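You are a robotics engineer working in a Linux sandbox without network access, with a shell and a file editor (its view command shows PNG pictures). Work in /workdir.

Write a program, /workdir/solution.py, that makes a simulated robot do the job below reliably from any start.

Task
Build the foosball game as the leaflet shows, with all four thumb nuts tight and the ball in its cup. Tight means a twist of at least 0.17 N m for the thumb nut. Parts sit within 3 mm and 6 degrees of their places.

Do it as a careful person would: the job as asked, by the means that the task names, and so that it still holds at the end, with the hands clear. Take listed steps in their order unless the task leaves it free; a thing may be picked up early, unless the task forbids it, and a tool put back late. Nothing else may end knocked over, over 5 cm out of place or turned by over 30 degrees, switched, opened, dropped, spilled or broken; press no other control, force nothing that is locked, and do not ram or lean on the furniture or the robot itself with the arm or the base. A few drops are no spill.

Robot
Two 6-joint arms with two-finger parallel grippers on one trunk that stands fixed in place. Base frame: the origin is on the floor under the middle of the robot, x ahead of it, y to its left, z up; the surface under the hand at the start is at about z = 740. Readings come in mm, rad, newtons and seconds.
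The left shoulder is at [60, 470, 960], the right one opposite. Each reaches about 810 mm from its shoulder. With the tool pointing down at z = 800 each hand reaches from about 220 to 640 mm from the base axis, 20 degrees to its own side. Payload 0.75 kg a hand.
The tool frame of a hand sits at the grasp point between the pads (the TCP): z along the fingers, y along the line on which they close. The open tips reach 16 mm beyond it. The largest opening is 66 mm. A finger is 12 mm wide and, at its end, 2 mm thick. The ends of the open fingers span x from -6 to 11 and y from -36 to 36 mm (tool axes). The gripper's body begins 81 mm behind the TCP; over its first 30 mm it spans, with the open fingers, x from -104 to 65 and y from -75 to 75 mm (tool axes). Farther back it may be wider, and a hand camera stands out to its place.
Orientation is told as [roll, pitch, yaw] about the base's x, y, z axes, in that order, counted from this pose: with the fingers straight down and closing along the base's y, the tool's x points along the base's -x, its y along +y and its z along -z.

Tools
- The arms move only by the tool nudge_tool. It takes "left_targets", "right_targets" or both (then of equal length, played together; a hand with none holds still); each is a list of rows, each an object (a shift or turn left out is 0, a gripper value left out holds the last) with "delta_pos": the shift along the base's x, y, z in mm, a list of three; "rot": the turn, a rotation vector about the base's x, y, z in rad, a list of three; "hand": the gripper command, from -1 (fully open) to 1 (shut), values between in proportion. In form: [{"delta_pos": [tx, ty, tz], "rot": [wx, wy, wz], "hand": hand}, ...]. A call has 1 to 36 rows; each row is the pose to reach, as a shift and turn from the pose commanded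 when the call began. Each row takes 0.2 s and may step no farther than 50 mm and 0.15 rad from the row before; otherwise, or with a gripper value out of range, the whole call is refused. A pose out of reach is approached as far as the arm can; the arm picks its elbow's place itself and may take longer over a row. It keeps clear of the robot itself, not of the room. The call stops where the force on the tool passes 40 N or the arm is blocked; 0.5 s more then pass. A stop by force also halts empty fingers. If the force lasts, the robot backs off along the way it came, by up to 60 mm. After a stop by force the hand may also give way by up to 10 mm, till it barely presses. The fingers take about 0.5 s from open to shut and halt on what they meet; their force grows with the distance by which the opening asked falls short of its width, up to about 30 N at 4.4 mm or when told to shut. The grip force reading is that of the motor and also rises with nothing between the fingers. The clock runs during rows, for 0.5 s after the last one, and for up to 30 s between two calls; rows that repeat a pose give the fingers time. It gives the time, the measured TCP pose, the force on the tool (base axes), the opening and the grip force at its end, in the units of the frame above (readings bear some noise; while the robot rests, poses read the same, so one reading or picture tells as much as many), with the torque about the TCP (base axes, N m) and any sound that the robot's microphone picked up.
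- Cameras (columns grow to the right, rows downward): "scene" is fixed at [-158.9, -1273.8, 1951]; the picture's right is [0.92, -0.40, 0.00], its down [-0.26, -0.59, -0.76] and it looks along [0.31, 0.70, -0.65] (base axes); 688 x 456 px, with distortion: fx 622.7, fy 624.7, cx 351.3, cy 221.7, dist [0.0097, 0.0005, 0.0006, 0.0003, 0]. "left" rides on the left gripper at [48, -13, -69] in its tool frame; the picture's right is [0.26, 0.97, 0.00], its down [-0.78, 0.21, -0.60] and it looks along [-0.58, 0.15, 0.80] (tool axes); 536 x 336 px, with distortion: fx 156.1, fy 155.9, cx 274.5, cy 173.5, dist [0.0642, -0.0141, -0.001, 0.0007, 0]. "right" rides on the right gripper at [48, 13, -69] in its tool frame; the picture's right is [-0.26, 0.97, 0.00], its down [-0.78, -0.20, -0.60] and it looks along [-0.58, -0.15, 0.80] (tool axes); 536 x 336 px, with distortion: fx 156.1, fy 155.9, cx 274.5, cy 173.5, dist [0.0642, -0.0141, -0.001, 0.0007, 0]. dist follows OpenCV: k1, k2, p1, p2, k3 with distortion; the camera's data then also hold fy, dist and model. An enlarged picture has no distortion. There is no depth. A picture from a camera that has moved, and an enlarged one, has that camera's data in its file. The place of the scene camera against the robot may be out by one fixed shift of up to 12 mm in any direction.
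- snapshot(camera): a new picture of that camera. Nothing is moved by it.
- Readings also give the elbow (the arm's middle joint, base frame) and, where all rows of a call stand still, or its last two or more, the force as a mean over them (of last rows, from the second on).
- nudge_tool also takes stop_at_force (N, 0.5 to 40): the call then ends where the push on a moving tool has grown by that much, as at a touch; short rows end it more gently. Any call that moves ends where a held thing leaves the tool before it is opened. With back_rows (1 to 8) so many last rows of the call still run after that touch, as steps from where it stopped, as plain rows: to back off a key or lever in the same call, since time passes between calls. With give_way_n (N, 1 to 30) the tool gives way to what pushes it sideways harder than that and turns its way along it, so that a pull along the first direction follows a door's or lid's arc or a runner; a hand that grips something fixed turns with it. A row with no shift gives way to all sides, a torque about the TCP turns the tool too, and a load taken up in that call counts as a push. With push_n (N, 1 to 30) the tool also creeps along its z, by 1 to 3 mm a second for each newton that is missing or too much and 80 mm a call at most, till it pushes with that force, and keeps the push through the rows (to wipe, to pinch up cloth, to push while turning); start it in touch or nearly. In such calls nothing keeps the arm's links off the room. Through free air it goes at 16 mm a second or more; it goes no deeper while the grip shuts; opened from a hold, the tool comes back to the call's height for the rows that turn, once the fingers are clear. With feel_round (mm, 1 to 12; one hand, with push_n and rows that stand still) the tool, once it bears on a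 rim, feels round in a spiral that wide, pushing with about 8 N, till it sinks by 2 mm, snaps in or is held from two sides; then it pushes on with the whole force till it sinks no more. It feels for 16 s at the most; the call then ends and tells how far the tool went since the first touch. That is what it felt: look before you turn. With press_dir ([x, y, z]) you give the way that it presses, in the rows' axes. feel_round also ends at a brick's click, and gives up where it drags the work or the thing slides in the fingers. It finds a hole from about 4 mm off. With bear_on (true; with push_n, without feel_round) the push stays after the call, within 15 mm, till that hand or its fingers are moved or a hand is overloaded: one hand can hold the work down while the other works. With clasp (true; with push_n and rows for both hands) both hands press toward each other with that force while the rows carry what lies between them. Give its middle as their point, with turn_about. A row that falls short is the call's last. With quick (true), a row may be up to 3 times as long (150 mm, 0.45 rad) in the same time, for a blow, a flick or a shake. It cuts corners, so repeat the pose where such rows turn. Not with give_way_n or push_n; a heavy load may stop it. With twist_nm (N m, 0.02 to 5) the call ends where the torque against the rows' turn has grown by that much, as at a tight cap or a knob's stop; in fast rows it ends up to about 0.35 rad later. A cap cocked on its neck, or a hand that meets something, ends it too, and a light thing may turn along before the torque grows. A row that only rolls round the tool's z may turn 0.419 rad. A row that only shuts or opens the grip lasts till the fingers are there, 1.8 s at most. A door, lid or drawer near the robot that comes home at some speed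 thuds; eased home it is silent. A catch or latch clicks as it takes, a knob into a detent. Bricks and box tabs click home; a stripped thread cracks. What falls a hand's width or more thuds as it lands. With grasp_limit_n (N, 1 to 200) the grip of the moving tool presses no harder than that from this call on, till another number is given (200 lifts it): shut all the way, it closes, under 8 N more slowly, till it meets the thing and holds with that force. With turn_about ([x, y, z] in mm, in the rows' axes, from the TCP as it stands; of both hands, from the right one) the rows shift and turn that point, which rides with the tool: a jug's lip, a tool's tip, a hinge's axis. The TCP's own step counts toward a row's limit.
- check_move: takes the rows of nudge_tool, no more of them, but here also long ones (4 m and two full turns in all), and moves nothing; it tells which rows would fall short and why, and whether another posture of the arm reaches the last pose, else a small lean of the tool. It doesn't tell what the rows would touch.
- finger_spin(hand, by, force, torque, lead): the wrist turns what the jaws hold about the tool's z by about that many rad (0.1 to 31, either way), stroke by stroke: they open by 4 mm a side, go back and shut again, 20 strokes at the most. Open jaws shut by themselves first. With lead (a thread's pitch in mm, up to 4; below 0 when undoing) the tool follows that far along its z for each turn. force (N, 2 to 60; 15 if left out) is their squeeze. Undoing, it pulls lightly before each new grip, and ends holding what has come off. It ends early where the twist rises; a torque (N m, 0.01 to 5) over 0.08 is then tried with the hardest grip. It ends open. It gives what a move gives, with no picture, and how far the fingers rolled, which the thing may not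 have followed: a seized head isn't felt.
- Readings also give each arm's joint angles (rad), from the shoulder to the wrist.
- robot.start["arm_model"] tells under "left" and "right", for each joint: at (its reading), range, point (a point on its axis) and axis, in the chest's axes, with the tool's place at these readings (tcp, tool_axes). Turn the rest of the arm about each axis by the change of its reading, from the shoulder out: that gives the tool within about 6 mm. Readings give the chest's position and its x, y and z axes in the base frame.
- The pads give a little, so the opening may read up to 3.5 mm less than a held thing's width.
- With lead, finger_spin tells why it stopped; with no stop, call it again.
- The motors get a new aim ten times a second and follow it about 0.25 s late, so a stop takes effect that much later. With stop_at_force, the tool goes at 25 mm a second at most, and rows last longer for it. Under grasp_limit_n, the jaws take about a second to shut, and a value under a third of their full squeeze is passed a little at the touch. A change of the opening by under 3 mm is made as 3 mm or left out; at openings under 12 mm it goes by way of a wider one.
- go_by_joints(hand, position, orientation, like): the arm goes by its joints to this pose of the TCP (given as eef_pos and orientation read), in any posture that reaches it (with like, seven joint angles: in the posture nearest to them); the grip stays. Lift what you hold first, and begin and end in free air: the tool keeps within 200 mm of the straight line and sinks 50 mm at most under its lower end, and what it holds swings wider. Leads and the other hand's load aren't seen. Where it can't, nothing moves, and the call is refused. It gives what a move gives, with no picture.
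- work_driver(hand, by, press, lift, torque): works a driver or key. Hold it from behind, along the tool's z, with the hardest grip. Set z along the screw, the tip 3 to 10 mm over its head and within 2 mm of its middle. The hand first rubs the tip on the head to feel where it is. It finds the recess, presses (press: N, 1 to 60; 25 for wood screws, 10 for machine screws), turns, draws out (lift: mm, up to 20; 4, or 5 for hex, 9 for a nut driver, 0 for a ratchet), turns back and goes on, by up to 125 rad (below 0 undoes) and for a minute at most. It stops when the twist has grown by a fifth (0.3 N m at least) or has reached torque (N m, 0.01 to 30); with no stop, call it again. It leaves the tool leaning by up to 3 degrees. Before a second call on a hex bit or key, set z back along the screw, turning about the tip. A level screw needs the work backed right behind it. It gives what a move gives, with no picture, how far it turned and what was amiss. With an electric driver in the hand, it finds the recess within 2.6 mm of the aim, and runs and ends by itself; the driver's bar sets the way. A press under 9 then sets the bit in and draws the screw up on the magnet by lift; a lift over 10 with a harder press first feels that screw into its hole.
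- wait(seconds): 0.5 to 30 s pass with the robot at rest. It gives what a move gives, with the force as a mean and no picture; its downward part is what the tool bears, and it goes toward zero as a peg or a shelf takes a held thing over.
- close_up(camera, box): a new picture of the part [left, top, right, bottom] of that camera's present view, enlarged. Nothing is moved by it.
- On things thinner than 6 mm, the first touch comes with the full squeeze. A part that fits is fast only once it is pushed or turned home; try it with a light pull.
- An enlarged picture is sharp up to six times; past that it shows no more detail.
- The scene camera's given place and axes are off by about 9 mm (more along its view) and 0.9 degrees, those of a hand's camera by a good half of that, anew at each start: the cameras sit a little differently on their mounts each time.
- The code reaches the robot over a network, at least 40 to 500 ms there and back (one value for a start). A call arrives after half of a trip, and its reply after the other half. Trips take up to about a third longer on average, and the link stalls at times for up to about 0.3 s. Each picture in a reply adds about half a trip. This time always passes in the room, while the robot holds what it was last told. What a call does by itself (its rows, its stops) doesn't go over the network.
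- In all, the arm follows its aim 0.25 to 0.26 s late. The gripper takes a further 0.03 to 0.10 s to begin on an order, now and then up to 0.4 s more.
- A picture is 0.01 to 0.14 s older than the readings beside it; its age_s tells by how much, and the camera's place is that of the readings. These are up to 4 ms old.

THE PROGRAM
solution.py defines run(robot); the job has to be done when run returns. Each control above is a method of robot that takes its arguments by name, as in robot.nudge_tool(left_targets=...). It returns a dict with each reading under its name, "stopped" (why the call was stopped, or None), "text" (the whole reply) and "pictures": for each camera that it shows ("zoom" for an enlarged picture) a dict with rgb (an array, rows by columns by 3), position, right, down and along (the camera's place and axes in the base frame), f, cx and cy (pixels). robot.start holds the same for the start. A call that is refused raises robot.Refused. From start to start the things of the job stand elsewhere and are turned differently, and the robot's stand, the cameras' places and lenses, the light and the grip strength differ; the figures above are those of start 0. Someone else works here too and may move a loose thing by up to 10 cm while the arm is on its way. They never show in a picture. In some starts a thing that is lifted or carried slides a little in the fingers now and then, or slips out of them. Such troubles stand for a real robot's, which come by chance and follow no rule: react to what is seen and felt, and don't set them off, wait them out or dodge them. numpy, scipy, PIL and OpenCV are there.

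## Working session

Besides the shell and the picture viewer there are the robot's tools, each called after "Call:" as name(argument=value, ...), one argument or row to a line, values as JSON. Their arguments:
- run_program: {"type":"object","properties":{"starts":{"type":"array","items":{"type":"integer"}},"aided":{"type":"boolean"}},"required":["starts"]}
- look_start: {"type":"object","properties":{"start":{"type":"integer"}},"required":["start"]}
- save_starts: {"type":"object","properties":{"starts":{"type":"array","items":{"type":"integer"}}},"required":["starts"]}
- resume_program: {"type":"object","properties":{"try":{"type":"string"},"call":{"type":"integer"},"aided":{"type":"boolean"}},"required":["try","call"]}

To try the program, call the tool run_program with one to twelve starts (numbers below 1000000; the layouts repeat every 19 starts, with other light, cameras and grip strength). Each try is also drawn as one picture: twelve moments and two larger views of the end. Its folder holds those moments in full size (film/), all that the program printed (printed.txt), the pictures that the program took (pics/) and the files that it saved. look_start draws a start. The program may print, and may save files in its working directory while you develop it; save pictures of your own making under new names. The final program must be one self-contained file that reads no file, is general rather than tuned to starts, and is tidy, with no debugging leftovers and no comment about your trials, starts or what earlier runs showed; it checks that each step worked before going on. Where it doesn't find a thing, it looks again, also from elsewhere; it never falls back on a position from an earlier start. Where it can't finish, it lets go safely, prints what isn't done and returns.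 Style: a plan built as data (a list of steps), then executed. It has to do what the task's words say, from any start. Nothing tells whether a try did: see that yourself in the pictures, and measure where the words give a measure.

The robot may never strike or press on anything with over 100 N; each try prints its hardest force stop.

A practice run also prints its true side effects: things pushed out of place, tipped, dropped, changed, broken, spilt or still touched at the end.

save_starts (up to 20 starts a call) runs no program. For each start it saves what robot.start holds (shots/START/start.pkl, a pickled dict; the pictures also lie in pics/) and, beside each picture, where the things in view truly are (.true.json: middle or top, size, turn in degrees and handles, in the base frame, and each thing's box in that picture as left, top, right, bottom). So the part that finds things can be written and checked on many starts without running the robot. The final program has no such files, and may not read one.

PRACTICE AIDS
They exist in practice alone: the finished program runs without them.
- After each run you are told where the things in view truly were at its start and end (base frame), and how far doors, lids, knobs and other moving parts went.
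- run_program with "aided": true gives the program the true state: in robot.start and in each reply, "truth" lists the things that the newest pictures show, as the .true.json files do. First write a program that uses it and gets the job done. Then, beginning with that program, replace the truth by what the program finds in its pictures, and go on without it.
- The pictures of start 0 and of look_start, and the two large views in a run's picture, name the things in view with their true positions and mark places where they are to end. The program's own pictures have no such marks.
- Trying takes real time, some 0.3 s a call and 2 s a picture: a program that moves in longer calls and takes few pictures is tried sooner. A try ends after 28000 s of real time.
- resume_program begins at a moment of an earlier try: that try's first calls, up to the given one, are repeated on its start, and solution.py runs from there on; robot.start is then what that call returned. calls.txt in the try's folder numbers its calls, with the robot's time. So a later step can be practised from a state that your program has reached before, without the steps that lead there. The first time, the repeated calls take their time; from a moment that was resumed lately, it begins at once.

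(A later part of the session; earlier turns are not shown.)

```bash
cd /workdir/src; cat e_vision.py f_finding.py
```

```text
# ---------------------------------------------------------------- pictures

def features(rgb):
    """Red against green, blue against green, and brightness, all as logarithms."""
    r, g, b = np.moveaxis(np.log(np.asarray(rgb, np.float32) + 10), -1, 0)
    return np.stack([r - g, b - g, (r + g + b) / 5], -1)


LOOKS = features(list(COLOURS.values()))


class View:
    """One picture, without distortion, and the pose of its camera (x right, y down, z along)."""

    def __init__(self, picture):
        rgb = np.asarray(picture["rgb"])
        self.f, self.centre = float(picture["f"]), np.array([picture["cx"], picture["cy"]], float)
        self.size = np.array(rgb.shape[1::-1])
        if np.any(picture.get("dist", 0)):
            given = np.array([[self.f, 0, self.centre[0]], [0, picture.get("fy", self.f), self.centre[1]], [0, 0, 1]])
            wanted = np.array([[self.f, 0, self.centre[0]], [0, self.f, self.centre[1]], [0, 0, 1]])
            maps = cv2.initUndistortRectifyMap(given, np.asarray(picture["dist"], float), None, wanted,
                                               tuple(self.size), cv2.CV_32FC1)
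            rgb = cv2.remap(rgb, *maps, cv2.INTER_LINEAR, borderMode=cv2.BORDER_REPLICATE)
        self.rgb = rgb
        self.image = features(cv2.GaussianBlur(rgb.astype(np.float32), (0, 0), 0.7))
        axes = np.array([picture["right"], picture["down"], picture["along"]], float).T
        self.pose = pose(picture["position"], Rotation.from_matrix(axes).as_matrix())
        self.fingers, self.tint = [], np.zeros(3)

    @property
    def eye(self):
        return self.pose[:3, 3]

    def project(self, points):
        x, y, depth = np.moveaxis((points - self.eye) @ self.pose[:3, :3], -1, 0)
        scale = self.f / np.maximum(depth, 1.0)
        return np.stack([x * scale + self.centre[0], y * scale + self.centre[1]], -1), depth

    def rays(self, pixels):
        flat = (np.asarray(pixels, float) - self.centre) / self.f
        return unit(np.concatenate([flat, np.ones(flat.shape[:-1] + (1,))], -1) @ self.pose[:3, :3].T)

    def on_level(self, pixels, height):
        rays = self.rays(pixels)
        return self.eye + rays * ((height - self.eye[2]) / np.minimum(rays[..., 2:], -0.02))

    def shows(self, pixels, margin=2):
        return ((pixels > margin) & (pixels < self.size - 1 - margin)).all(-1)

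    def may_show(self, points, reach):
        """Whether anything within some reach of these points is in the picture."""
        pixels, depth = self.project(points)
        return self.shows(pixels, -1.5 * reach * self.f / np.maximum(depth, 1.0)[..., None])

    def sample(self, pixels):
        pixels = np.asarray(pixels, np.float32)
        return cv2.remap(self.image, pixels[..., 0], pixels[..., 1], cv2.INTER_LINEAR, borderMode=cv2.BORDER_REPLICATE)

    def blockers(self):
        return [(shape, self.pose @ place) for shape, place in self.fingers]


class Outline:
    """The edge points of a shape that a view should show, and how each should look."""

    def __init__(self, view, shape, place, others=(), most=500):
        self.view = view
        rows = shape.edges
        eye = apply(inverse(place), view.eye)
        point, tangent, first, second = rows[:, 0:3], rows[:, 3:6].copy(), rows[:, 6:9], rows[:, 9:12]
        radius, kind, number = rows[:, 12:13], rows[:, 13], rows[:, 14].astype(int)
        sight = eye - point
        facing_first, facing_second = (sight * first).sum(1) > 0, (sight * second).sum(1) > 0
        across = unit(np.cross(tangent, sight))

        middle = unit(first + second)
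        outward = across * np.sign((across * middle).sum(1, keepdims=True))
        outward = np.where((facing_first & facing_second)[:, None], middle, outward)
        inset = (first + second) / (1 + (first * second).sum(1, keepdims=True) + 1e-6)
        seen = np.where((kind == CORNER)[:, None], point + radius * (outward - inset), point)

        curved = (kind == SIDE) | (kind == RING)
        toward = unit(sight - (kind == SIDE)[:, None] * tangent * (sight * tangent).sum(1, keepdims=True))
        u = unit(np.cross(toward, [0.36, 0.48, 0.8]))
        outward = np.where((kind == RING)[:, None], first[:, :1] * u + first[:, 1:2] * np.cross(toward, u),
                           np.cross(first, toward))
        sine = np.clip(radius / np.maximum((sight * toward).sum(1, keepdims=True), 1e-6), 0, 1)
        seen = np.where(curved[:, None], point + radius * (outward * np.sqrt(1 - sine ** 2) + toward * sine), seen)
        tangent[kind == RING] = np.cross(toward, outward)[kind == RING]
        sharp = np.where(curved[:, None], seen, point)

        pixel, depth = view.project(apply(place, seen))
        step = view.project(apply(place, seen + tangent * SAMPLE_STEP))[0] - pixel
        length = np.linalg.norm(step, axis=1)
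        keep = (curved | facing_first | facing_second) & (depth > 20) & view.shows(pixel) & (length > 0.08)
        spacing = max(3.0, length[keep].sum() / (2.5 * most))
        keep &= number % np.ceil(spacing / np.maximum(length, 0.08)).astype(int) == 0
        seen, sharp, pixel, depth, kind = seen[keep], apply(place, sharp[keep]), pixel[keep], depth[keep], kind[keep]
        normal = unit(step[keep]) @ np.array([[0.0, 1.0], [-1.0, 0.0]])
        width = radius[keep, 0] * view.f / depth

        count = len(seen)
        base = view.project(sharp)[0]
        aside = normal * np.where(curved[keep], 1.5 + 0.12 * width, 1.5)[:, None]
        rays = view.rays(np.vstack([base, base - aside, base + aside]))
        bodies = [(shape, place)] + list(others) + view.blockers()
        distance, material, facing, owner = (v.reshape((3, count) + v.shape[1:]) for v in cast(bodies, view.eye, rays))
        own = np.linalg.norm(sharp - view.eye, axis=1)
        slack = np.where(curved[keep], 0.8 + 0.6 * radius[keep, 0], 0.6)
        hidden = ((owner[1:] != 0) & (distance[1:] < own - 4)).any(0)
        change = LOOKS[material[2]] - LOOKS[material[1]]
        contrast = np.linalg.norm(change, axis=1)
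        crease = ((facing[1] * facing[2]).sum(1) < 0.8) & (width < 4)
        stepped = np.abs(np.minimum(distance[1], 1e4) - np.minimum(distance[2], 1e4)) > 12
        keep = (distance[0] > own - slack) & ~hidden & ((contrast > 0.3) | crease | stepped | (kind == LINE))

        self.points, self.normal, self.width = seen[keep], normal[keep], width[keep]
        self.leeway = np.hypot(1.2, 0.25 * view.f / depth[keep])
        bore = (material[1:, keep] == MATERIAL["bore"]).any(0)
        self.line, self.plain = kind[keep] == LINE, ((contrast[keep] <= 0.3) | bore) & (kind[keep] != LINE)
        change = np.where(self.line[:, None], LOOKS[MATERIAL["white"]] - LOOKS[MATERIAL["pitch"]], change[keep])
        contrast = np.maximum(np.linalg.norm(change, axis=1), 1e-6)
        self.direction = change / contrast[:, None]
        self.expected = np.select([self.plain, self.line], [0.12, np.clip(self.width / 5, 0.1, 0.5)], 0.45 * contrast)
        mirroring = (kind == SIDE) & (material[1:] == MATERIAL["steel"]).any(0)
        self.weight = np.select([bore, mirroring[keep], self.plain], [1.0, 0.12, 0.3], 1.0)

    def __len__(self):
        return len(self.points)

    def profiles(self, place, radius):
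        """How much the picture looks like each edge, at whole pixels along its normal."""
        pixel = self.view.project(apply(place, self.points))[0]
        gap = np.where(self.line, np.maximum(1.8, self.width), 1.2)[:, None, None]
        centres = pixel[:, None] + np.arange(-radius, radius + 1)[:, None] * self.normal[:, None]
        along = (self.normal @ np.array([[0.0, -1.2], [1.2, 0.0]]))[:, None]
        before, here, after = (
            (self.view.sample(centres + side * gap * self.normal[:, None] + along)
             + self.view.sample(centres + side * gap * self.normal[:, None] - along)) / 2 for side in (-1, 0, 1))
        change = np.where(self.line[:, None, None], here - (before + after) / 2, after - before)
        response = np.einsum("nsk,nk->ns", change, self.direction)
        response[self.plain] = np.linalg.norm(change[self.plain], axis=2) - 0.02
        return np.maximum(response / self.expected[:, None], 0) * self.view.shows(centres, 1)

    def slopes(self, place):
        """How far each point moves along its normal, in pixels, for each part of a twist."""
        view = self.view
        world = apply(place, self.points)
        pixel, depth = view.project(world)
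        back = -(self.normal * (pixel - view.centre)).sum(1, keepdims=True)
        gradient = np.hstack([self.normal * view.f, back]) @ view.pose[:3, :3].T / depth[:, None]
        return np.hstack([np.cross(world - place[:3, 3], gradient), gradient])

    def matches(self, place, radius):
        """The offset of the best edge near each point, and its strength from 0 to 1."""
        profile = self.profiles(place, radius + 1)
        inner = profile[:, 1:-1]
        peak = (inner >= profile[:, :-2]) & (inner > profile[:, 2:])
        nearness = np.exp(-0.5 * (np.arange(-radius, radius + 1) / (0.8 * radius)) ** 2)
        best = (np.tanh(inner) * peak * nearness).argmax(1)
        rows = np.arange(len(best))
        low, top, high = (profile[rows, best + k] for k in range(3))
        fine = np.clip((high - low) / np.maximum(2 * (2 * top - low - high), 1e-6), -0.5, 0.5)
        return best - radius + fine, np.clip(1.6 * top - 0.3, 0, 1) * peak[rows, best]


class Fit:
    """A fitted pose; `share` of its `count` expected edge points were found."""

    def __init__(self, place, share=0.0, count=0.0, information=None):
        self.pose, self.share, self.count = place, share, count
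        self.information = np.zeros((6, 6)) if information is None else information


def search(outlines, place, root, offset):
    """The best node of a grid over the doubt that is left, and the doubt that remains after it."""
    slopes = np.vstack([o.slopes(place) for o in outlines]) @ root
    values, vectors = np.linalg.eigh(slopes.T @ slopes / len(slopes))
    sizes = np.sqrt(np.maximum(values, 1e-9))
    step = 1.5
    while np.prod(2 * np.floor(2.2 * sizes / step + 0.3) + 1) > 4000:
        step *= 1.15
    halves = np.floor(2.2 * sizes / step + 0.3)
    nodes = np.stack(np.meshgrid(*[np.arange(-h, h + 1) * step / s for h, s in zip(halves, sizes)]), -1).reshape(-1, 6)
    nodes = nodes[(nodes ** 2).sum(1) < 9] @ vectors.T
    radius = int(min(3 * norm(sizes) + step + 2, 110))
    profiles = np.vstack([np.minimum(o.profiles(place, radius), 1) * o.weight[:, None] for o in outlines])
    profiles = maximum_filter1d(profiles, 2 * int(step * 0.6) + 1, axis=1)
    profiles = cv2.blur(profiles.astype(np.float32), (2 * int(step * 0.5) + 1, 1))
    index = np.clip(np.rint(nodes @ slopes.T).astype(int) + radius, 0, 2 * radius)
    score = profiles[np.arange(len(slopes)), index].mean(1) - 0.006 * ((nodes + offset) ** 2).sum(1)
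    return root @ nodes[score.argmax()], root @ vectors * np.minimum(1, 0.7 * step / sizes), norm(np.minimum(sizes, step))


def slid(outlines, place, doubt):
    """The best-looking pose along a slender thing's length, on which most of its edges are silent."""
    size = math.sqrt(place[:3, 0] @ doubt[3:, 3:] @ place[:3, 0])

    def score(x):
        there = place @ pose(EX * x)
        return sum(np.minimum(o.profiles(there, 1).max(1), 1) @ o.weight for o in outlines) - 0.4 * (x / size) ** 2

    return place @ pose(EX * max(np.linspace(-3.5, 3.5, 2 * int(7 * min(size, 5)) + 3) * size, key=score))


def fit(views, shape, start, doubt, others=(), most=450):
    """Fits a shape to the edges in the views, from a start pose whose twist has the covariance `doubt`."""
    doubt = doubt + spread(0.01, 0.01)
    prior, first_root = np.linalg.inv(doubt), np.linalg.cholesky(doubt)
    place, root = start, first_root
    views = [view for view in views if view.may_show(start[:3, 3], shape.reach)]

    def look(points):
        found = (Outline(view, shape, place, others, points) for view in views)
        return [o for o in found if len(o) >= 4]

    for _ in range(4):
        outlines = look(min(most, 220))
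        if not outlines:
            return Fit(start)
        twist, root, left = search(outlines, place, root, np.linalg.solve(first_root, difference(place, start)))
        place = moved(place, twist)
        if left < 4.5:
            break
    for stage, (radius, scale) in enumerate(((5, 2.0), (4, 1.2), (3, 0.8), (3, 0.6))):
        if stage % 2 == 0:
            outlines = look(most)
            if not outlines:
                return Fit(start)
        if stage == 1 and shape.slender:
            place = slid(outlines, place, doubt)
        offset, strength = np.hstack([o.matches(place, radius) for o in outlines])
        slopes = np.vstack([o.slopes(place) for o in outlines])
        trust = np.hstack([o.weight for o in outlines])
        gain = min(1.0, 40 / max((trust * strength).sum(), 1)) / 0.5 ** 2
        twist, away = np.zeros(6), difference(place, start)
        for _ in range(4):
            weight = gain * trust * strength / (1 + ((offset - slopes @ twist) / scale) ** 2)
            information = slopes.T @ (slopes * weight[:, None])
            twist = np.linalg.solve(information + prior, slopes.T @ (weight * offset) - prior @ away)
        place = moved(place, twist)
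    found = strength * np.exp(-0.5 * ((offset - slopes @ twist) / np.hstack([o.leeway for o in outlines])) ** 2)
    return Fit(place, float(found @ trust / trust.sum()), float(trust.sum()), information)



# ---------------------------------------------------------------- finding things by their colours

class Colours:
    """How much each pixel of a view looks like each material, from 0 to 1."""

    def __init__(self, view, masks=()):
        self.view = view
        weights = np.float32([1, 1, 0.7]) / 0.09
        image, looks = (view.image - view.tint).astype(np.float32) * weights, LOOKS * weights
        gaps = (looks ** 2).sum(1) - 2 * image @ looks.T
        self.maps = np.exp((gaps.min(-1, keepdims=True) - gaps) / 2).astype(np.float16)
        columns, rows = np.arange(2, view.size[0], 4), np.arange(2, view.size[1], 4)
        rays = view.rays(grid(columns, rows))
        covered = (cast(view.blockers() + list(masks), view.eye, rays)[3] >= 0) | (rays[:, 2] > -0.45)
        covered = cv2.dilate(covered.reshape(len(columns), -1).T.astype(np.uint8), np.ones((3, 3)))
        self.free = np.pad(cv2.resize(covered, tuple(view.size), interpolation=cv2.INTER_NEAREST)[1:-1, 1:-1] == 0, 1)
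        self.maps *= self.free[..., None]

    def at(self, pixels, materials):
        """The likeness at these pixels, and whether they are in sight."""
        x, y = (np.clip(pixels[..., k] + 0.5, 0, self.view.size[k] - 1).astype(np.int32) for k in (0, 1))
        index = y * int(self.view.size[0]) + x
        return self.maps.take(index * len(COLOURS) + materials), self.free.take(index)

    def patch(self, shape, place, most):
        """A grid of pixels over a body, as columns and rows."""
        pixels = self.view.project(apply(place, block(shape.low - 4, shape.high + 4)))[0]
        low, high = np.clip(pixels.min(0), 0, self.view.size), np.clip(pixels.max(0), 0, self.view.size)
        stride = int(math.sqrt(np.prod(high - low) / most)) + 1
        return [np.arange(int(a), int(b), stride) for a, b in zip(low, high)], stride

    def claim(self, shape, place):
        """Takes away the colours that this body explains."""
        (xs, ys), stride = self.patch(shape, place, 20000)
        _, shown, _, owner = cast([(shape, place)], self.view.eye, self.view.rays(grid(xs, ys)))
        for material in np.unique(shown[owner == 0]):
            mask = np.zeros(self.free.shape, np.uint8)
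            x, y = grid(xs, ys)[(owner == 0) & (shown == material)].astype(int).T
            mask[y, x] = 1
            self.maps[cv2.dilate(mask, np.ones((stride + 3, stride + 3))) > 0, material] = 0

    def seeds(self, kind):
        """Pixels in patches of a kind's key colour that aren't far too wide for it."""
        core = cv2.erode((self.maps[..., kind.key] > 0.7).astype(np.uint8), np.ones((2, 2)))[::2, ::2]
        width = 1.2 * np.median(kind.shape.high - kind.shape.low) * self.view.f / (self.view.eye[2] - TABLE)
        wide = cv2.morphologyEx(core, cv2.MORPH_OPEN, np.ones((int(width) + 3,) * 2))
        return 2.0 * np.argwhere(core > cv2.dilate(wide, np.ones((5, 5))))[:, ::-1]


class Pattern:
    """Points on top of a resting thing with their colours, and a ring round it that lacks its key colour."""

    def __init__(self, kind, up):
        self.rest = kind.resting(up)
        corners = apply(self.rest, kind.shape.corners)[:, :2]
        self.step = float(np.clip(np.ptp(corners, axis=0).min() / 4.5, 4, 12))
        cell = self.step / 4
        xs, ys = (np.arange(low - 3 * self.step, high + 3 * self.step, cell) for low, high in zip(corners.min(0), corners.max(0)))
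        height, material = from_above(kind.shape, self.rest, grid(xs, ys))
        points, solid = np.c_[grid(xs, ys), height], np.isfinite(height)

        def depth(mask):
            return distance_transform_edt(mask.reshape(len(xs), -1)).ravel() * cell

        groups = []
        for shown in np.unique(material[solid]):
            inside = depth(solid & (material == shown))
            if inside.max() >= 2.4 and (shown not in UNSURE or shown == np.bincount(material[solid]).argmax() == MATERIAL["net"]):
                count = int(np.clip(math.sqrt((inside > 0).sum()) * cell / 2, 5, 30))
                groups.append((scattered(points[inside >= min(inside.max(), self.step) * 0.55], count), shown, 1))
            if shown == kind.key:
                self.anchor = points[np.argmax(np.minimum(inside, 2 * self.step) - 0.02 * np.linalg.norm(points, axis=1).clip(0, 400))]
        gap = depth(~solid)
        ring = scattered(points[(gap > 0.9 * self.step) & (gap < 1.4 * self.step), :2], 28)
        nearest = np.linalg.norm(ring[:, None] - points[solid, :2], axis=2).argmin(1)
        groups.append((np.c_[ring, points[solid, 2][nearest]], kind.key, -1))
        order = np.argsort(np.hstack([np.linspace(0, 1, len(group[0])) for group in groups]), kind="stable")
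        self.points = (np.vstack([group[0] for group in groups]) - self.anchor)[order]
        self.materials, self.signs = (np.hstack([np.full(len(g[0]), g[k]) for g in groups])[order] for k in (1, 2))
        self.reach = np.linalg.norm(self.points[:, :2], axis=1).max()
        same = len(kind.twins) if up[2] ** 2 > 0.99 and (len(kind.twins) > 2 or norm(self.anchor[:2]) < self.step) else 1
        most = 40 * DEG if kind.square else math.pi / same
        self.yaws = np.arange(-most, most, np.clip(1.2 * self.step / self.reach, 1.5 * DEG, 30 * DEG))

    def scores(self, colours, anchors, yaws, most=None):
        x, y, z = self.points[:most].T
        cos, sin = np.cos(yaws)[:, None], np.sin(yaws)[:, None]
        points = anchors[:, None] + np.stack([cos * x - sin * y, sin * x + cos * y, z + 0 * cos], -1)
        likeness, seen = totals = np.zeros((2,) + points.shape[:2], np.float32)
        for c in colours:
            near = c.view.may_show(anchors, 0.4 * self.reach)
            totals[:, near] += c.at(c.view.project(points[near])[0], self.materials[:most])
        mean, inside = (likeness + 0.04) / (seen + 0.1), self.signs[:most] > 0
        return mean[:, inside].mean(1) - 0.6 * mean[:, ~inside].mean(1)

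    def guesses(self, colours, seeds, level, near):
        """The best scores with their poses, for a thing that rests at this level."""
        anchors = np.vstack([c.view.on_level(pixels, level + self.anchor[2]) for c, pixels in zip(colours, seeds)])
        anchors = anchors[np.linalg.norm(anchors[:, :2] - near[0][:2], axis=1) < near[1]]
        anchors = anchors[np.unique(np.rint(anchors[:, :2] / self.step), axis=0, return_index=True)[1]]
        anchors, yaws = np.repeat(anchors, len(self.yaws), 0), np.tile(self.yaws, len(anchors))
        for most, keep in ((10, 4000), (24, 600), (None, 200)):
            scores = np.hstack([self.scores(colours, anchors[k:k + 20000], yaws[k:k + 20000], most)
                                for k in range(0, len(yaws) + 1, 20000)])
            best = np.argsort(-scores)[:keep]
            scores, anchors, yaws = scores[best], anchors[best], yaws[best]
        return [(score, flat_pose(*anchor, yaw) @ shifted(self.rest, -self.anchor))
                for score, anchor, yaw in zip(scores, anchors, yaws)]


UNSURE = [MATERIAL[name] for name in ("steel", "net", "hole", "bore", "brass", "skin")]


def scattered(points, count):
    """Some of the points, each as far as can be from those before it."""
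    chosen, gaps = [0], np.full(len(points), np.inf)
    while len(chosen) < min(count, len(points)):
        gaps = np.minimum(gaps, np.linalg.norm(points - points[chosen[-1]], axis=1))
        chosen.append(gaps.argmax())
    return points[chosen]


@functools.lru_cache(maxsize=None)
def patterns(kind):
    return [Pattern(kind, up) for up in kind.rests]


def likeness(colours, kind, place, others):
    """How well the colours in and round a thing's outline agree with this pose, up to 1.

    Every patch of the thing counts alike, however small it shows.
    """
    values, cells, spill = [np.zeros(0)], [np.zeros((0, 3))], 0.0
    for c in colours:
        (xs, ys), stride = c.patch(kind.shape, place, 6000)
        if min(len(xs), len(ys)) < 3:
            continue
        rays = c.view.rays(grid(xs, ys))
        distance, shown, _, owner = cast([(kind.shape, place)] + list(others), c.view.eye, rays)
        value, seen = c.at(grid(xs, ys), np.where(owner == 0, shown, kind.key))
        inside = seen & (owner == 0) & ~np.isin(shown, UNSURE)
        beside = distance_transform_edt((owner != 0).reshape(len(xs), -1)).ravel()
        beside = seen & (beside * stride > 1.5) & (beside < 5) & ((owner < 0) | (shown != kind.key))
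        spill += value[beside].sum(dtype=float)
        points = apply(inverse(place), c.view.eye + rays[inside] * distance[inside, None])
        values.append(value[inside])
        cells.append(np.c_[np.rint(points[:, :2] / (kind.shape.reach / 4)), shown[inside] == kind.key])
    values, cell = np.hstack(values), np.unique(np.vstack(cells), axis=0, return_inverse=True)[1].ravel()
    counts = np.bincount(cell)
    weights = np.minimum(counts, 25)
    return float(np.bincount(cell, values) / counts @ weights / (weights.sum() + 5) * len(values) / (len(values) + spill + 1))


def loose_doubt(kind, place, angle, shift, eye):
    """The doubt about a thing's pose: an angle in degrees, a shift in mm, and twice that toward the eye."""
    middle = apply(place, kind.shape.middle)
    return (spread(min(angle, 2.5 * shift / kind.shape.reach / DEG), shift, about=middle - place[:3, 3])
            + spread(0, (0, 0, 2 * shift), axes=swing(EZ, unit(eye - middle))))


def in_sight(colours, kind, place):
    """The share of a thing that at least one of the views shows."""
    points = apply(place @ inverse(patterns(kind)[0].rest), patterns(kind)[0].points + patterns(kind)[0].anchor)
    return np.any([c.at(c.view.project(points)[0], 0)[1] for c in colours], axis=0).mean()


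def judge(kind, colours, place, doubt, known):
    """Fits a thing to the views: how sure it is that it is there, and its pose."""
    found = fit([c.view for c in colours], kind.shape, place, doubt, known)
    return math.sqrt(found.share * likeness(colours, kind, found.pose, known)), found.pose


def find(kind, colours, known, near, levels=(0, 14, 28)):
    """The best-looking thing of this kind that isn't among the known bodies: its quality and pose.

    `near` is a point and a radius.
    """
    seeds = [c.seeds(kind) for c in colours]
    guesses = [(score - 0.03 * (pattern is not patterns(kind)[0]), place) for pattern in patterns(kind)
               for level in ((0,) if kind.square else levels) for score, place in pattern.guesses(colours, seeds, TABLE + level, near)]
    guesses.sort(key=lambda guess: -guess[0])
    tried, best = [], (0.0, None)
    for score, place in guesses:
        if len(tried) == (4 if kind.shape.reach > 100 else 10) or score < max(0.3, guesses[0][0] - 0.3 - 0.2 * (best[0] < 0.6)):
            break
        middle = apply(place, kind.shape.middle)
        there = [p for p in tried if norm(middle - apply(p, kind.shape.middle)) < 20]
        if len(there) > 3 or any(p[2, :3] @ place[2, :3] > 0.8 and (len(kind.twins) > 1 and p[2, 2] > 0.9 or p[:3, 0] @ place[:3, 0] > 0.7)
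                                 for p in there):
            continue
        tried.append(place)
        best_placed = sorted(colours, key=lambda c: norm(c.view.eye - middle) - 1e3 * in_sight([c], kind, place))[:3]
        eye = best_placed[0].view.eye
        doubt = (spread((0.4, 0.4, 3), (12, 20, 2), place) if kind.square
                 else loose_doubt(kind, place, 8, 0.7 * patterns(kind)[0].step, eye))
        quality, place = judge(kind, best_placed, place, doubt, known)
        if len(colours) > 1 and quality > 0.4 and in_sight(best_placed[:1], kind, place) > 0.8:
            quality = max(quality, judge(kind, best_placed[:1], place, loose_doubt(kind, place, 2, 2, eye), known)[0])
        quality *= min(1.0, in_sight(colours, kind, place) / (0.4 if kind.square else 0.8))
        if quality > best[0]:
            best = quality, place
    return best


def find_all(kinds, colours, known, near):
    """One thing for each kind of the list, as far as they show; the surest takes its pixels first."""
    kinds, known, things, offers = list(kinds), list(known), [], {}
    while kinds:
        offers = {kind: offers.get(kind) or find(kind, colours, known, near) for kind in set(kinds)}
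        kind = max(offers, key=lambda k: offers[k][0])
        quality, place = offers[kind]
        if quality < 0.5:
            break
        things.append(Thing(kind, place))
        record("found", None, kind=kind, quality=quality, pose=place)
        kinds.remove(kind)
        known.append(things[-1].body)
        for c in colours:
            c.claim(*known[-1])
        offers = {other: offer for other, offer in offers.items() if other.key != kind.key}
    return things
```

```bash
cd /workdir/src; cat g_kinematics.py h_arm.py i_calibration.py
```

```text
# ---------------------------------------------------------------- arm geometry

class Linkage:
    """The six joints of an arm: base, shoulder, elbow, forearm roll, wrist pitch, wrist roll."""

    def __init__(self, model, chest):
        points = np.array(model["point"], float)
        self.shoulder = points[1] + np.round(chest)
        self.upper, self.fore = norm(points[3] - points[1]), norm(points[5] - points[3])
        self.hand = norm(model["tcp"] - points[5])
        self.roll_limit, self.longest = model["range"][6][1] - 0.08, self.upper + self.fore - 9

    def wrist(self, tool):
        return tool[..., :3, 3] - self.hand * tool[..., :3, 2]

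    def angles(self, tool):
        """Joint angles for one tool pose or an array of them, elbow up."""
        x, y, z = np.moveaxis(self.wrist(tool) - self.shoulder, -1, 0)
        base, rise = np.arctan2(y, x), np.arctan2(z, np.hypot(x, y))
        span = np.minimum(np.sqrt(x * x + y * y + z * z), self.upper + self.fore - 1e-3)
        excess = self.upper ** 2 - self.fore ** 2
        upper = rise + np.arccos(np.clip((span ** 2 + excess) / (2 * self.upper * span), -1, 1))
        fore = rise - np.arccos(np.clip((span ** 2 - excess) / (2 * self.fore * span), -1, 1))
        side = np.stack([-np.sin(base), np.cos(base), 0 * base], -1)
        ahead = np.stack([np.cos(fore) * np.cos(base), np.cos(fore) * np.sin(base), np.sin(fore)], -1)
        fingers = tool[..., :3, 2]
        hinge = unit(np.cross(ahead, fingers))
        twist = np.arctan2((np.cross(side, hinge) * ahead).sum(-1), (side * hinge).sum(-1))
        pitch = np.arccos(np.clip((ahead * fingers).sum(-1), -1, 1))
        roll = np.arctan2((hinge * tool[..., :3, 0]).sum(-1), (hinge * tool[..., :3, 1]).sum(-1))
        return np.stack([base, -upper, upper - fore, twist, pitch, roll], -1)

    def room(self, angles):
        """How well these angles can be reached, roughly in mm to spare; below 0 they cannot."""
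        span = np.sqrt(self.upper ** 2 + self.fore ** 2 + 2 * self.upper * self.fore * np.cos(angles[..., 2]))
        return np.minimum.reduce([self.longest - span, span - 170, (-0.19 - angles[..., 1]) * 150,
                                  (angles[..., 4] - 0.3) * 150, (2.1 - angles[..., 4]) * 150,
                                  (self.roll_limit - np.abs(angles[..., 5])) * 150,
                                  (1.7 - np.abs(angles[..., 3])) * 150, (1.8 - np.abs(angles[..., 0])) * 150])

    def chain(self, angles):
        """The tool pose, and each joint's axis and a point on it."""
        rotation, point, axes, points = np.eye(3), self.shoulder.copy(), [], []
        for angle, axis, length in zip(angles, (EZ, EY, EY, EX, EY, EX), (0, self.upper, self.fore, 0, self.hand, 0)):
            axes.append(rotation @ axis)
            points.append(point)
            rotation = rotation @ turn(axis * angle)
            point = point + length * rotation[:, 0]
        return pose(point, rotation @ turn(EY * math.pi / 2)), np.array(axes), np.array(points)

    def tool(self, angles):
        return self.chain(angles)[0]

    def sag(self, angles):
        """Gravity's torque on each joint, in kg m."""
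        tool, axes, points = self.chain(angles)
        masses = ((0.8, 1, (points[1] + points[2]) / 2), (0.7, 2, (points[2] + points[4]) / 2),
                  (0.8, 5, tool[:3, 3] - 110 * tool[:3, 2] - 10 * tool[:3, 0]))
        torque = np.zeros(6)
        for mass, last, centre in masses:
            torque[:last + 1] += mass * np.cross(centre - points, axes)[:last + 1, 2]
        return torque / 1000


# ---------------------------------------------------------------- an arm with its camera

OPEN = 66.0
MIRROR = np.diag([1.0, -1.0, 1.0, 1.0])
DEAD_BAND = np.array([0.12, 0.15, 0.13, 0.17, 0.22, 0.16]) * DEG
DROOP, DRAG = 1.5 * DEG, 0.9 * DEG
ROW_SHIFT, ROW_TURN, CALL_ROWS = 48.0, 0.145, 36
DIP, BASE_GIVE = 7.0, 14.0
WORKING_POSTURE = np.array([0.0, -0.5, 1.0, 0.0, 1.1, 0.0])
ERROR_SIZES = np.r_[[0.3 * DEG] * 3, [1.5] * 3, [2 * DEG] * 6, [1.0 * DEG] * 3, [0.8 * DEG] * 3, [6.0, 6.0, 9.0]]


class Trouble(Exception):
    """Something did not go as planned; the step may be tried again."""


class Arm:
    """Moves one hand in true coordinates.

    The readings are off by `errors`: a twist of the base, six joint offsets, the give of
    three joints under weight, and a twist of the camera on its mount.
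    """

    def __init__(self, robot, side):
        self.robot, self.side, self.sign = robot, side, 1 if side == "left" else -1
        self.link = Linkage(robot.start["arm_model"][side], robot.start["chest position"])
        self.lens = {key: value for key, value in robot.start["pictures"][side].items() if key != "rgb"}
        self.blank = View(robot.start["pictures"][side])
        self.errors, self.error_doubt = np.zeros(len(ERROR_SIZES)), np.diag(ERROR_SIZES ** 2)
        self.slack, self.bias, self.tint = np.zeros(6), np.zeros(6), np.zeros(3)
        self.note(robot.start)
        self.aim = self.halt()
        self.given_mount = inverse(self.link.tool(self.read)) @ self.blank.pose

    def note(self, reply):
        side = self.side
        tool = pose(reply[f"{side}_eef_pos"], Rotation.from_euler("xyz", reply[f"{side}_orientation"]).as_matrix() @ DOWN)
        self.read = self.link.angles(tool) + self.slack
        self.opening, self.reply, self.just_read = float(reply[f"{side}_opening"]), reply, True
        return reply

    # From readings to true poses and back.

    @property
    def base(self):
        shoulder = pose(self.link.shoulder)
        return moved(shoulder, self.errors[:6]) @ inverse(shoulder)

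    @property
    def mount(self):
        return moved(self.given_mount, self.errors[15:])

    def offsets(self, read):
        give = np.zeros(6)
        give[[1, 2, 4]] = self.errors[12:15] * self.link.sag(read)[[1, 2, 4]]
        return self.errors[6:12] + give

    def tool_at(self, read):
        return self.base @ self.link.tool(read + self.offsets(read))

    @property
    def tool(self):
        return self.tool_at(self.read)

    def reading_for(self, tool):
        angles = self.link.angles(inverse(self.base) @ tool)
        return angles - self.offsets(angles - self.errors[6:12])

    def levers(self, read, point):
        """The twist that each error gives to something at this point that rides on the camera."""
        tool, axes, points = self.link.chain(read + self.offsets(read))
        base, tool = self.base, self.base @ tool

        def hinges(directions, through):
            return np.vstack([directions.T, np.cross(directions, point - through).T])

        def slides(directions):
            return np.vstack([np.zeros((3, 3)), directions.T])

        joints = hinges(axes @ base[:3, :3].T, apply(base, points))
        return np.hstack([hinges(np.eye(3), self.link.shoulder), slides(np.eye(3)), joints,
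                          (joints * self.link.sag(read))[:, [1, 2, 4]],
                          hinges(tool[:3, :3].T, (tool @ self.mount)[:3, 3]), slides(tool[:3, :3].T)])

    def doubt(self, point):
        """How far off something at this point may appear in the camera."""
        levers = self.levers(self.read, point)
        return levers @ self.error_doubt @ levers.T + spread(0.3, 1.2, about=self.tool[:3, 3] - point)

    # Pictures.

    def fingers(self, shape=FINGER_SHADOW):
        return [(shape, flip @ pose(EY * self.opening / 2)) for flip in (np.eye(4), MIRROR)]

    def look(self, points=None):
        """A view from the hand's camera, enlarged on these points."""
        if points is None:
            picture = self.robot.snapshot(camera=self.side)["pictures"][self.side]
        else:
            picture = self.robot.close_up(camera=self.side, box=self.frame(points))["pictures"]["zoom"]
        view = View(picture)
        read = self.link.angles(view.pose @ inverse(self.given_mount))
        if self.just_read:
            self.slack = self.slack + read - self.read
        self.read, self.just_read = read, False
        view.read, view.pose, view.tint = read, self.tool @ self.mount, self.tint
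        view.fingers = [(shape, inverse(self.mount) @ place) for shape, place in self.fingers()]
        return view

    def frame(self, points):
        """The box of the camera's picture that holds these points."""
        size = self.blank.size
        local = apply(inverse(self.tool @ self.mount), points)
        flat = np.clip(local[:, :2] / np.maximum(local[:, 2:], 15), -1.8, 1.8)
        squares = np.minimum((flat ** 2).sum(1, keepdims=True), 3)
        k1, k2 = np.asarray(self.lens.get("dist", (0, 0)))[:2]
        pixels = np.clip(flat * (1 + k1 * squares + k2 * squares ** 2) * self.blank.f + self.blank.centre, 0, size)
        low, high = pixels.min(0), pixels.max(0)
        half = size / 2 * np.clip(((high - low + 8) / size).max(), 1 / 6, 0.98)
        middle = np.clip((low + high) / 2, half, size - half)
        return [float(v) for v in (*(middle - half), *(middle + half))]

    # Moves.

    def lead(self, read, way):
        """How far the command has to run ahead of joints that move this way."""
        sag = self.link.sag(read)
        return way * (DEAD_BAND + DRAG * np.abs(sag)) - DROOP * sag + self.bias

    def halt(self):
        """What the robot commands at the start and after a stop: the pose it is in, with its weight made up for."""
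        return self.read - DROOP * self.link.sag(self.read)

    def learn(self, miss):
        self.bias = np.clip(self.bias - miss, -3 * DEG, 3 * DEG)

    def follow(self, path, opening=None, free=True, **options):
        """Leads the joints through these readings. In free air, what they miss corrects later commands."""
        track = np.vstack([self.read, path])
        ways = np.clip((track[1:] - track[np.maximum(np.arange(len(path)) - 2, 0)]) / (0.04 * DEG), -1, 1)
        self.command([read + self.lead(read, way) for read, way in zip(path, ways)], opening, **options)
        if free:
            self.learn(np.where(np.abs(ways[-1]) == 1, 0.4, 0) * (self.read - path[-1]))

    def rows(self, before, after):
        """Aims from one to another, in steps that are short enough for a row each."""
        step = difference(self.link.tool(after), self.link.tool(before))
        count = math.ceil(max(norm(step[:3]) / ROW_TURN, norm(step[3:]) / ROW_SHIFT))
        if count <= 1:
            return [after]
        marks = np.linspace(before, after, count + 1)
        return [row for pair in zip(marks, marks[1:]) for row in self.rows(*pair)]

    def nudge(self, targets, **options):
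        try:
            return self.note(self.robot.nudge_tool(**{f"{self.side}_targets": targets}, **options))
        except self.robot.Refused as refusal:
            raise Trouble(f"a move of the {self.side} arm was refused: {refusal}") from refusal

    def command(self, aims, opening=None, **options):
        rows = [row for pair in zip([self.aim] + aims, aims) for row in self.rows(*pair)]
        for first in range(0, len(rows), CALL_ROWS):
            chunk, origin = rows[first:first + CALL_ROWS], self.link.tool(self.aim)
            steps = [difference(self.link.tool(aim), origin) for aim in chunk]
            targets = [{"delta_pos": step[3:].tolist(), "rot": step[:3].tolist()} for step in steps]
            if opening is not None:
                targets[0]["hand"] = float(np.clip(1 - 2 * opening / OPEN, -1, 1))
            reply = self.nudge(targets, **options)
            self.aim = chunk[-1].copy()
            if reply["stopped"]:
                self.aim = self.halt()
                raise Trouble(f"the {self.side} arm was stopped: {reply['stopped']}")

    def line(self, start, end, step=40.0):
        """Readings along a straight line between two tool poses."""
        twist = difference(end, start)
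        count = int(max(norm(twist[3:]) / step, norm(twist[:3]) / min(0.13, step * 0.01))) + 1
        return [self.reading_for(moved(start, twist * (k + 1) / count)) for k in range(count)]

    def arc(self, start, end):
        """Readings along the way on which all joints turn evenly between two tool poses."""
        a, b = self.reading_for(start), self.reading_for(end)
        marks = [self.link.tool(a + (b - a) * share) for share in np.linspace(0, 1, 9)]
        steps = np.array([difference(p, q) for p, q in zip(marks[1:], marks)])
        count = int(8 * max(np.linalg.norm(steps[:, :3], axis=1).max() / 0.135,
                            np.linalg.norm(steps[:, 3:], axis=1).max() / 42)) + 1
        return [a + (b - a) * (k + 1) / count for k in range(count)]

    def glide(self, tool, step=40.0, **options):
        self.follow(self.line(self.tool, tool, step), **options)

    def grip(self, opening, **options):
        self.command([self.aim], opening, **options)

    def sweep(self, tool, **options):
        self.follow(self.arc(self.tool, tool), **options)

    def relax(self):
        """Takes the strain out of the joints, so that the hand won't spring when it lets go."""
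        self.command([self.read + self.lead(self.read, 0)])

    def slope(self, tool, way):
        """How the readings change for each mm that the hand goes this way from a pose."""
        return (self.reading_for(tool) - self.reading_for(shifted(tool, -5 * way))) / 5

    def dip(self, tool, way=-EZ):
        """Backs off and comes to a pose along `way`, with every joint from the same side each time.

        Friction then repeats itself, so what one dip misses corrects the next.
        """
        if norm(tool[:3, 3] - self.tool[:3, 3]) > 40 or turns_from(tool, self.tool) > 20 * DEG:
            raise Trouble(f"the {self.side} hand is not near its aim")
        goal, slope = self.reading_for(tool), self.slope(tool, way)
        side = np.where(slope > -0.01 * DEG, 1.0, -1.0)
        slant = side * np.maximum(np.abs(slope), 0.045 * DEG)
        back = DIP + (self.tool[:3, 3] - tool[:3, 3]) @ way
        stages = [(read, -side * (np.abs(slope) > 0.01 * DEG))
                  for read in self.line(self.tool, shifted(self.tool, -way * back), 8) * int(back > 0)]
        stages += [(goal - slant * DIP, -side)] * 2 + [(goal - slant * left, side) for left in (4.5, 2.5, 0.9, 0)]
        self.command([read + self.lead(read, ways) for read, ways in stages])
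        record("dipped", None, miss=difference(self.tool, tool), joints=(self.read - goal) / DEG * [DEG, DEG, DEG, 1, 1, 1], side=side.astype(int).tolist(), bias=self.bias / DEG * [DEG, DEG, DEG, 1, 1, 1])
        miss = norm(self.tool[:3, 3] - tool[:3, 3])
        self.learn(np.interp(miss, (1.5, 4, 7, 20), (0.4, 0.75, 0.75, 0.25)) * (self.read - goal))

    def sink(self, depth, way=-EZ, step=1.7):
        """Goes on after a dip, or with a negative depth comes back, without looking at the readings."""
        origin = self.link.tool(self.aim)
        way = way @ self.base[:3, :3]
        depths = np.linspace(0, depth, math.ceil(abs(depth) / step) + 1)[1:]
        self.command([self.link.angles(shifted(origin, way * d)) for d in depths])

    def haul(self, tool):
        """Drags something along a line in short stages; each makes up for part of what the joints gave before."""
        path = self.line(self.tool, tool, 9)
        strain = np.zeros(6)
        strain[0] = BASE_GIVE * (path[-1] - self.read)[0] / max(norm((tool - self.tool)[:3, 3]), 5)
        for count, read in enumerate(path + [path[-1]] * 3):
            aim = read + self.lead(read, np.clip((read - self.read) / (0.4 * DEG), -1, 1)) + strain
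            self.command([(self.aim + aim) / 2, aim])
            record("hauled", None, miss=difference(self.tool, self.tool_at(read)), strain=strain / DEG * [DEG, DEG, DEG, 1, 1, 1], opening=self.opening)
            strain += 0.45 * (read - self.read)
            if count >= len(path) - 1 and norm((tool - self.tool)[:3, 3]) < 5:
                break

    def roll(self, angle, step, sink=0.0, **options):
        """Turns the wrist alone, in rows of `step`, while the hand sinks a little."""
        origin, count, targets = self.link.tool(self.aim), math.ceil(abs(angle) / step), []
        for share in np.arange(1, count + 1) / count:
            end = shifted(origin @ flat_pose(0, 0, 0, angle * share), -EZ * sink * share)
            change = difference(end, origin)
            targets.append({"delta_pos": change[3:].tolist(), "rot": change[:3].tolist()})
        reply = self.nudge(targets, **options)
        self.aim = self.halt() if reply["stopped"] else self.link.angles(end)
        return reply

    # Reach.

    def room(self, tools):
        """How well one pose or an array of them can be reached, roughly in mm to spare."""
        return self.link.room(self.link.angles(inverse(self.base) @ tools) - self.offsets(WORKING_POSTURE))

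    def within_reach(self, tool, pull=0.0):
        """The pose, drawn toward the shoulder by `pull` and as much more as its reach needs."""
        inward = unit((self.link.shoulder - self.link.wrist(tool)) * [1, 1, 0])
        while norm(self.link.wrist(shifted(tool, inward * pull)) - self.link.shoulder) > self.link.longest and pull < 400:
            pull += 2
        return shifted(tool, inward * pull)


# ---------------------------------------------------------------- where the hands truly are

STANCES = ((0, 0, 0, 300), (-75, 15, -25, 300), (-150, 0, 20, 250), (0, 30, 0, 330), (75, 15, 25, 300), (150, 0, -20, 250))


def tint_of(view, cabinet):
    """How much the cabinet's colours in a view differ from the usual ones."""
    pixels = grid(np.arange(4, view.size[0] - 4, 6), np.arange(4, view.size[1] - 4, 6))
    _, shown, normal, owner = cast([(CABINET, cabinet)] + view.blockers(), view.eye, view.rays(pixels))
    gaps = view.sample(pixels[None])[0] - LOOKS[shown]
    tops = [(owner == 0) & (normal[:, 2] > 0.7) & (shown == MATERIAL[name]) for name in ("pitch", "wood")]
    return np.mean([np.median(gaps[top], axis=0) if top.any() else np.zeros(3) for top in tops], axis=0)


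class Calibration:
    """Finds both arms' errors from sightings of the resting cabinet and of the hands' own fingers."""

    def __init__(self, arms, cabinet):
        self.arms, self.cabinet, self.sightings = arms, cabinet, []
        self.tints = {arm: [] for arm in arms}

    def add(self, arm, view, found, fingers=False):
        offset = arm.tool[:3, 3] - found.pose[:3, 3]
        floor = spread(0.3, 0.3) if fingers else spread(0.1, 0.4, about=offset)
        weight = np.linalg.inv(np.linalg.inv(found.information + np.eye(6) * 1e-6) + floor)
        self.sightings.append((arm, view.read, inverse(view.pose) @ found.pose, weight, fingers))
        for _ in range(3):
            self.improve()

    def improve(self):
        size = len(ERROR_SIZES)
        prior = np.r_[np.tile(ERROR_SIZES, 2), 1.0, 200.0, 200.0] ** -2
        normal, pull = np.diag(prior), -prior * np.r_[self.arms[0].errors, self.arms[1].errors, 0, 0, 0]
        for arm, read, seen, weight, fingers in self.sightings:
            tool = arm.tool_at(read)
            place = tool @ arm.mount @ seen
            levers, slopes = arm.levers(read, place[:3, 3]), np.zeros((6, len(prior)))
            if fingers:
                levers[:, :15] = 0
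            else:
                slopes[2:5, -3:] = -np.eye(3)
            first = size * self.arms.index(arm)
            slopes[:, first:first + size] = levers
            miss = difference(tool if fingers else self.cabinet, place)
            trusted = slopes.T @ weight / (1 + miss @ weight @ miss / 40)
            normal, pull = normal + trusted @ slopes, pull + trusted @ miss
        doubt = np.linalg.inv(normal)
        change = doubt @ pull
        for index, arm in enumerate(self.arms):
            part = slice(size * index, size * index + size)
            arm.errors, arm.error_doubt = arm.errors + change[part], doubt[part, part]
        self.cabinet = moved(self.cabinet, np.r_[0, 0, change[-3:], 0])
        self.cabinet_doubt = np.zeros((6, 6))
        self.cabinet_doubt[2:5, 2:5] = doubt[-3:, -3:]

    def sight_cabinet(self, arm, extra=0.0):
        view = arm.look(apply(self.cabinet, CABINET.corners))
        doubt = 2 * arm.doubt(self.cabinet[:3, 3]) + extra + (self.cabinet_doubt if self.sightings else 0)
        found = fit([view], CABINET, self.cabinet, doubt)
        record("cabinet", view, [(CABINET, found.pose)], share=found.share)
        if found.share > 0.5 and found.count > 60:
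            self.add(arm, view, found)
            self.tints[arm].append(tint_of(view, found.pose))
            arm.tint = np.median(self.tints[arm], axis=0)
        return found

    def sight_fingers(self, arm):
        halves = [apply(place, FINGER.corners) for _, place in arm.fingers()]
        pair = Shape([hull("finger", corners) for corners in halves])
        tips = np.vstack(halves)
        view = arm.look(apply(arm.tool, tips * [1, 1.15, 0] + EZ * np.where(tips[:, 2:] > 0, 30, -12)))
        view.fingers = []
        levers = arm.levers(arm.read, arm.tool[:3, 3])[:, 15:]
        found = fit([view], pair, arm.tool, 2 * levers @ arm.error_doubt[15:, 15:] @ levers.T + spread(0.3, 0.7))
        record("fingers", view, [(pair, found.pose)], share=found.share)
        if found.share > 0.35:
            self.add(arm, view, found, fingers=True)
        return found

    def stance(self, arm, roll, lean, side, distance):
        """A pose from which the camera faces the cabinet; it leans farther where the reach demands."""
        target = apply(self.cabinet, EZ * 50)
        target = target + 50 * unit((arm.link.shoulder - target) * [1, 1, 0])
        x, y, _ = target - arm.link.shoulder
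        ahead = arm.mount[:3, 3] + distance * unit([-0.32, 0.05 * arm.sign, 0.95])
        for tilt in range(lean, 62, 4):
            rotation = turn(EZ * math.atan2(y, x)) @ turn(EX * side * DEG) @ turn(-EY * tilt * DEG) @ turn(EZ * roll * DEG) @ DOWN
            tool = pose(target - rotation @ ahead, rotation)
            if arm.room(tool) > 15:
                return tool
        return None

    def measure(self, arm):
        """Looks at the cabinet from several stances, then at the fingers; tells whether that was enough."""
        before = len(self.sightings)
        for tool in filter(lambda t: t is not None, (self.stance(arm, *stance) for stance in STANCES)):
            arm.sweep(tool)
            self.sight_cabinet(arm, 0.0 if self.sightings else spread((0, 0, 3), (15, 15, 0)))
        for opening in (OPEN, 25.0):
            arm.grip(opening)
            self.sight_fingers(arm)
        arm.grip(OPEN)
        fingers = [sighting[-1] for sighting in self.sightings[before:]]
        return any(fingers) and fingers.count(False) >= 4
```

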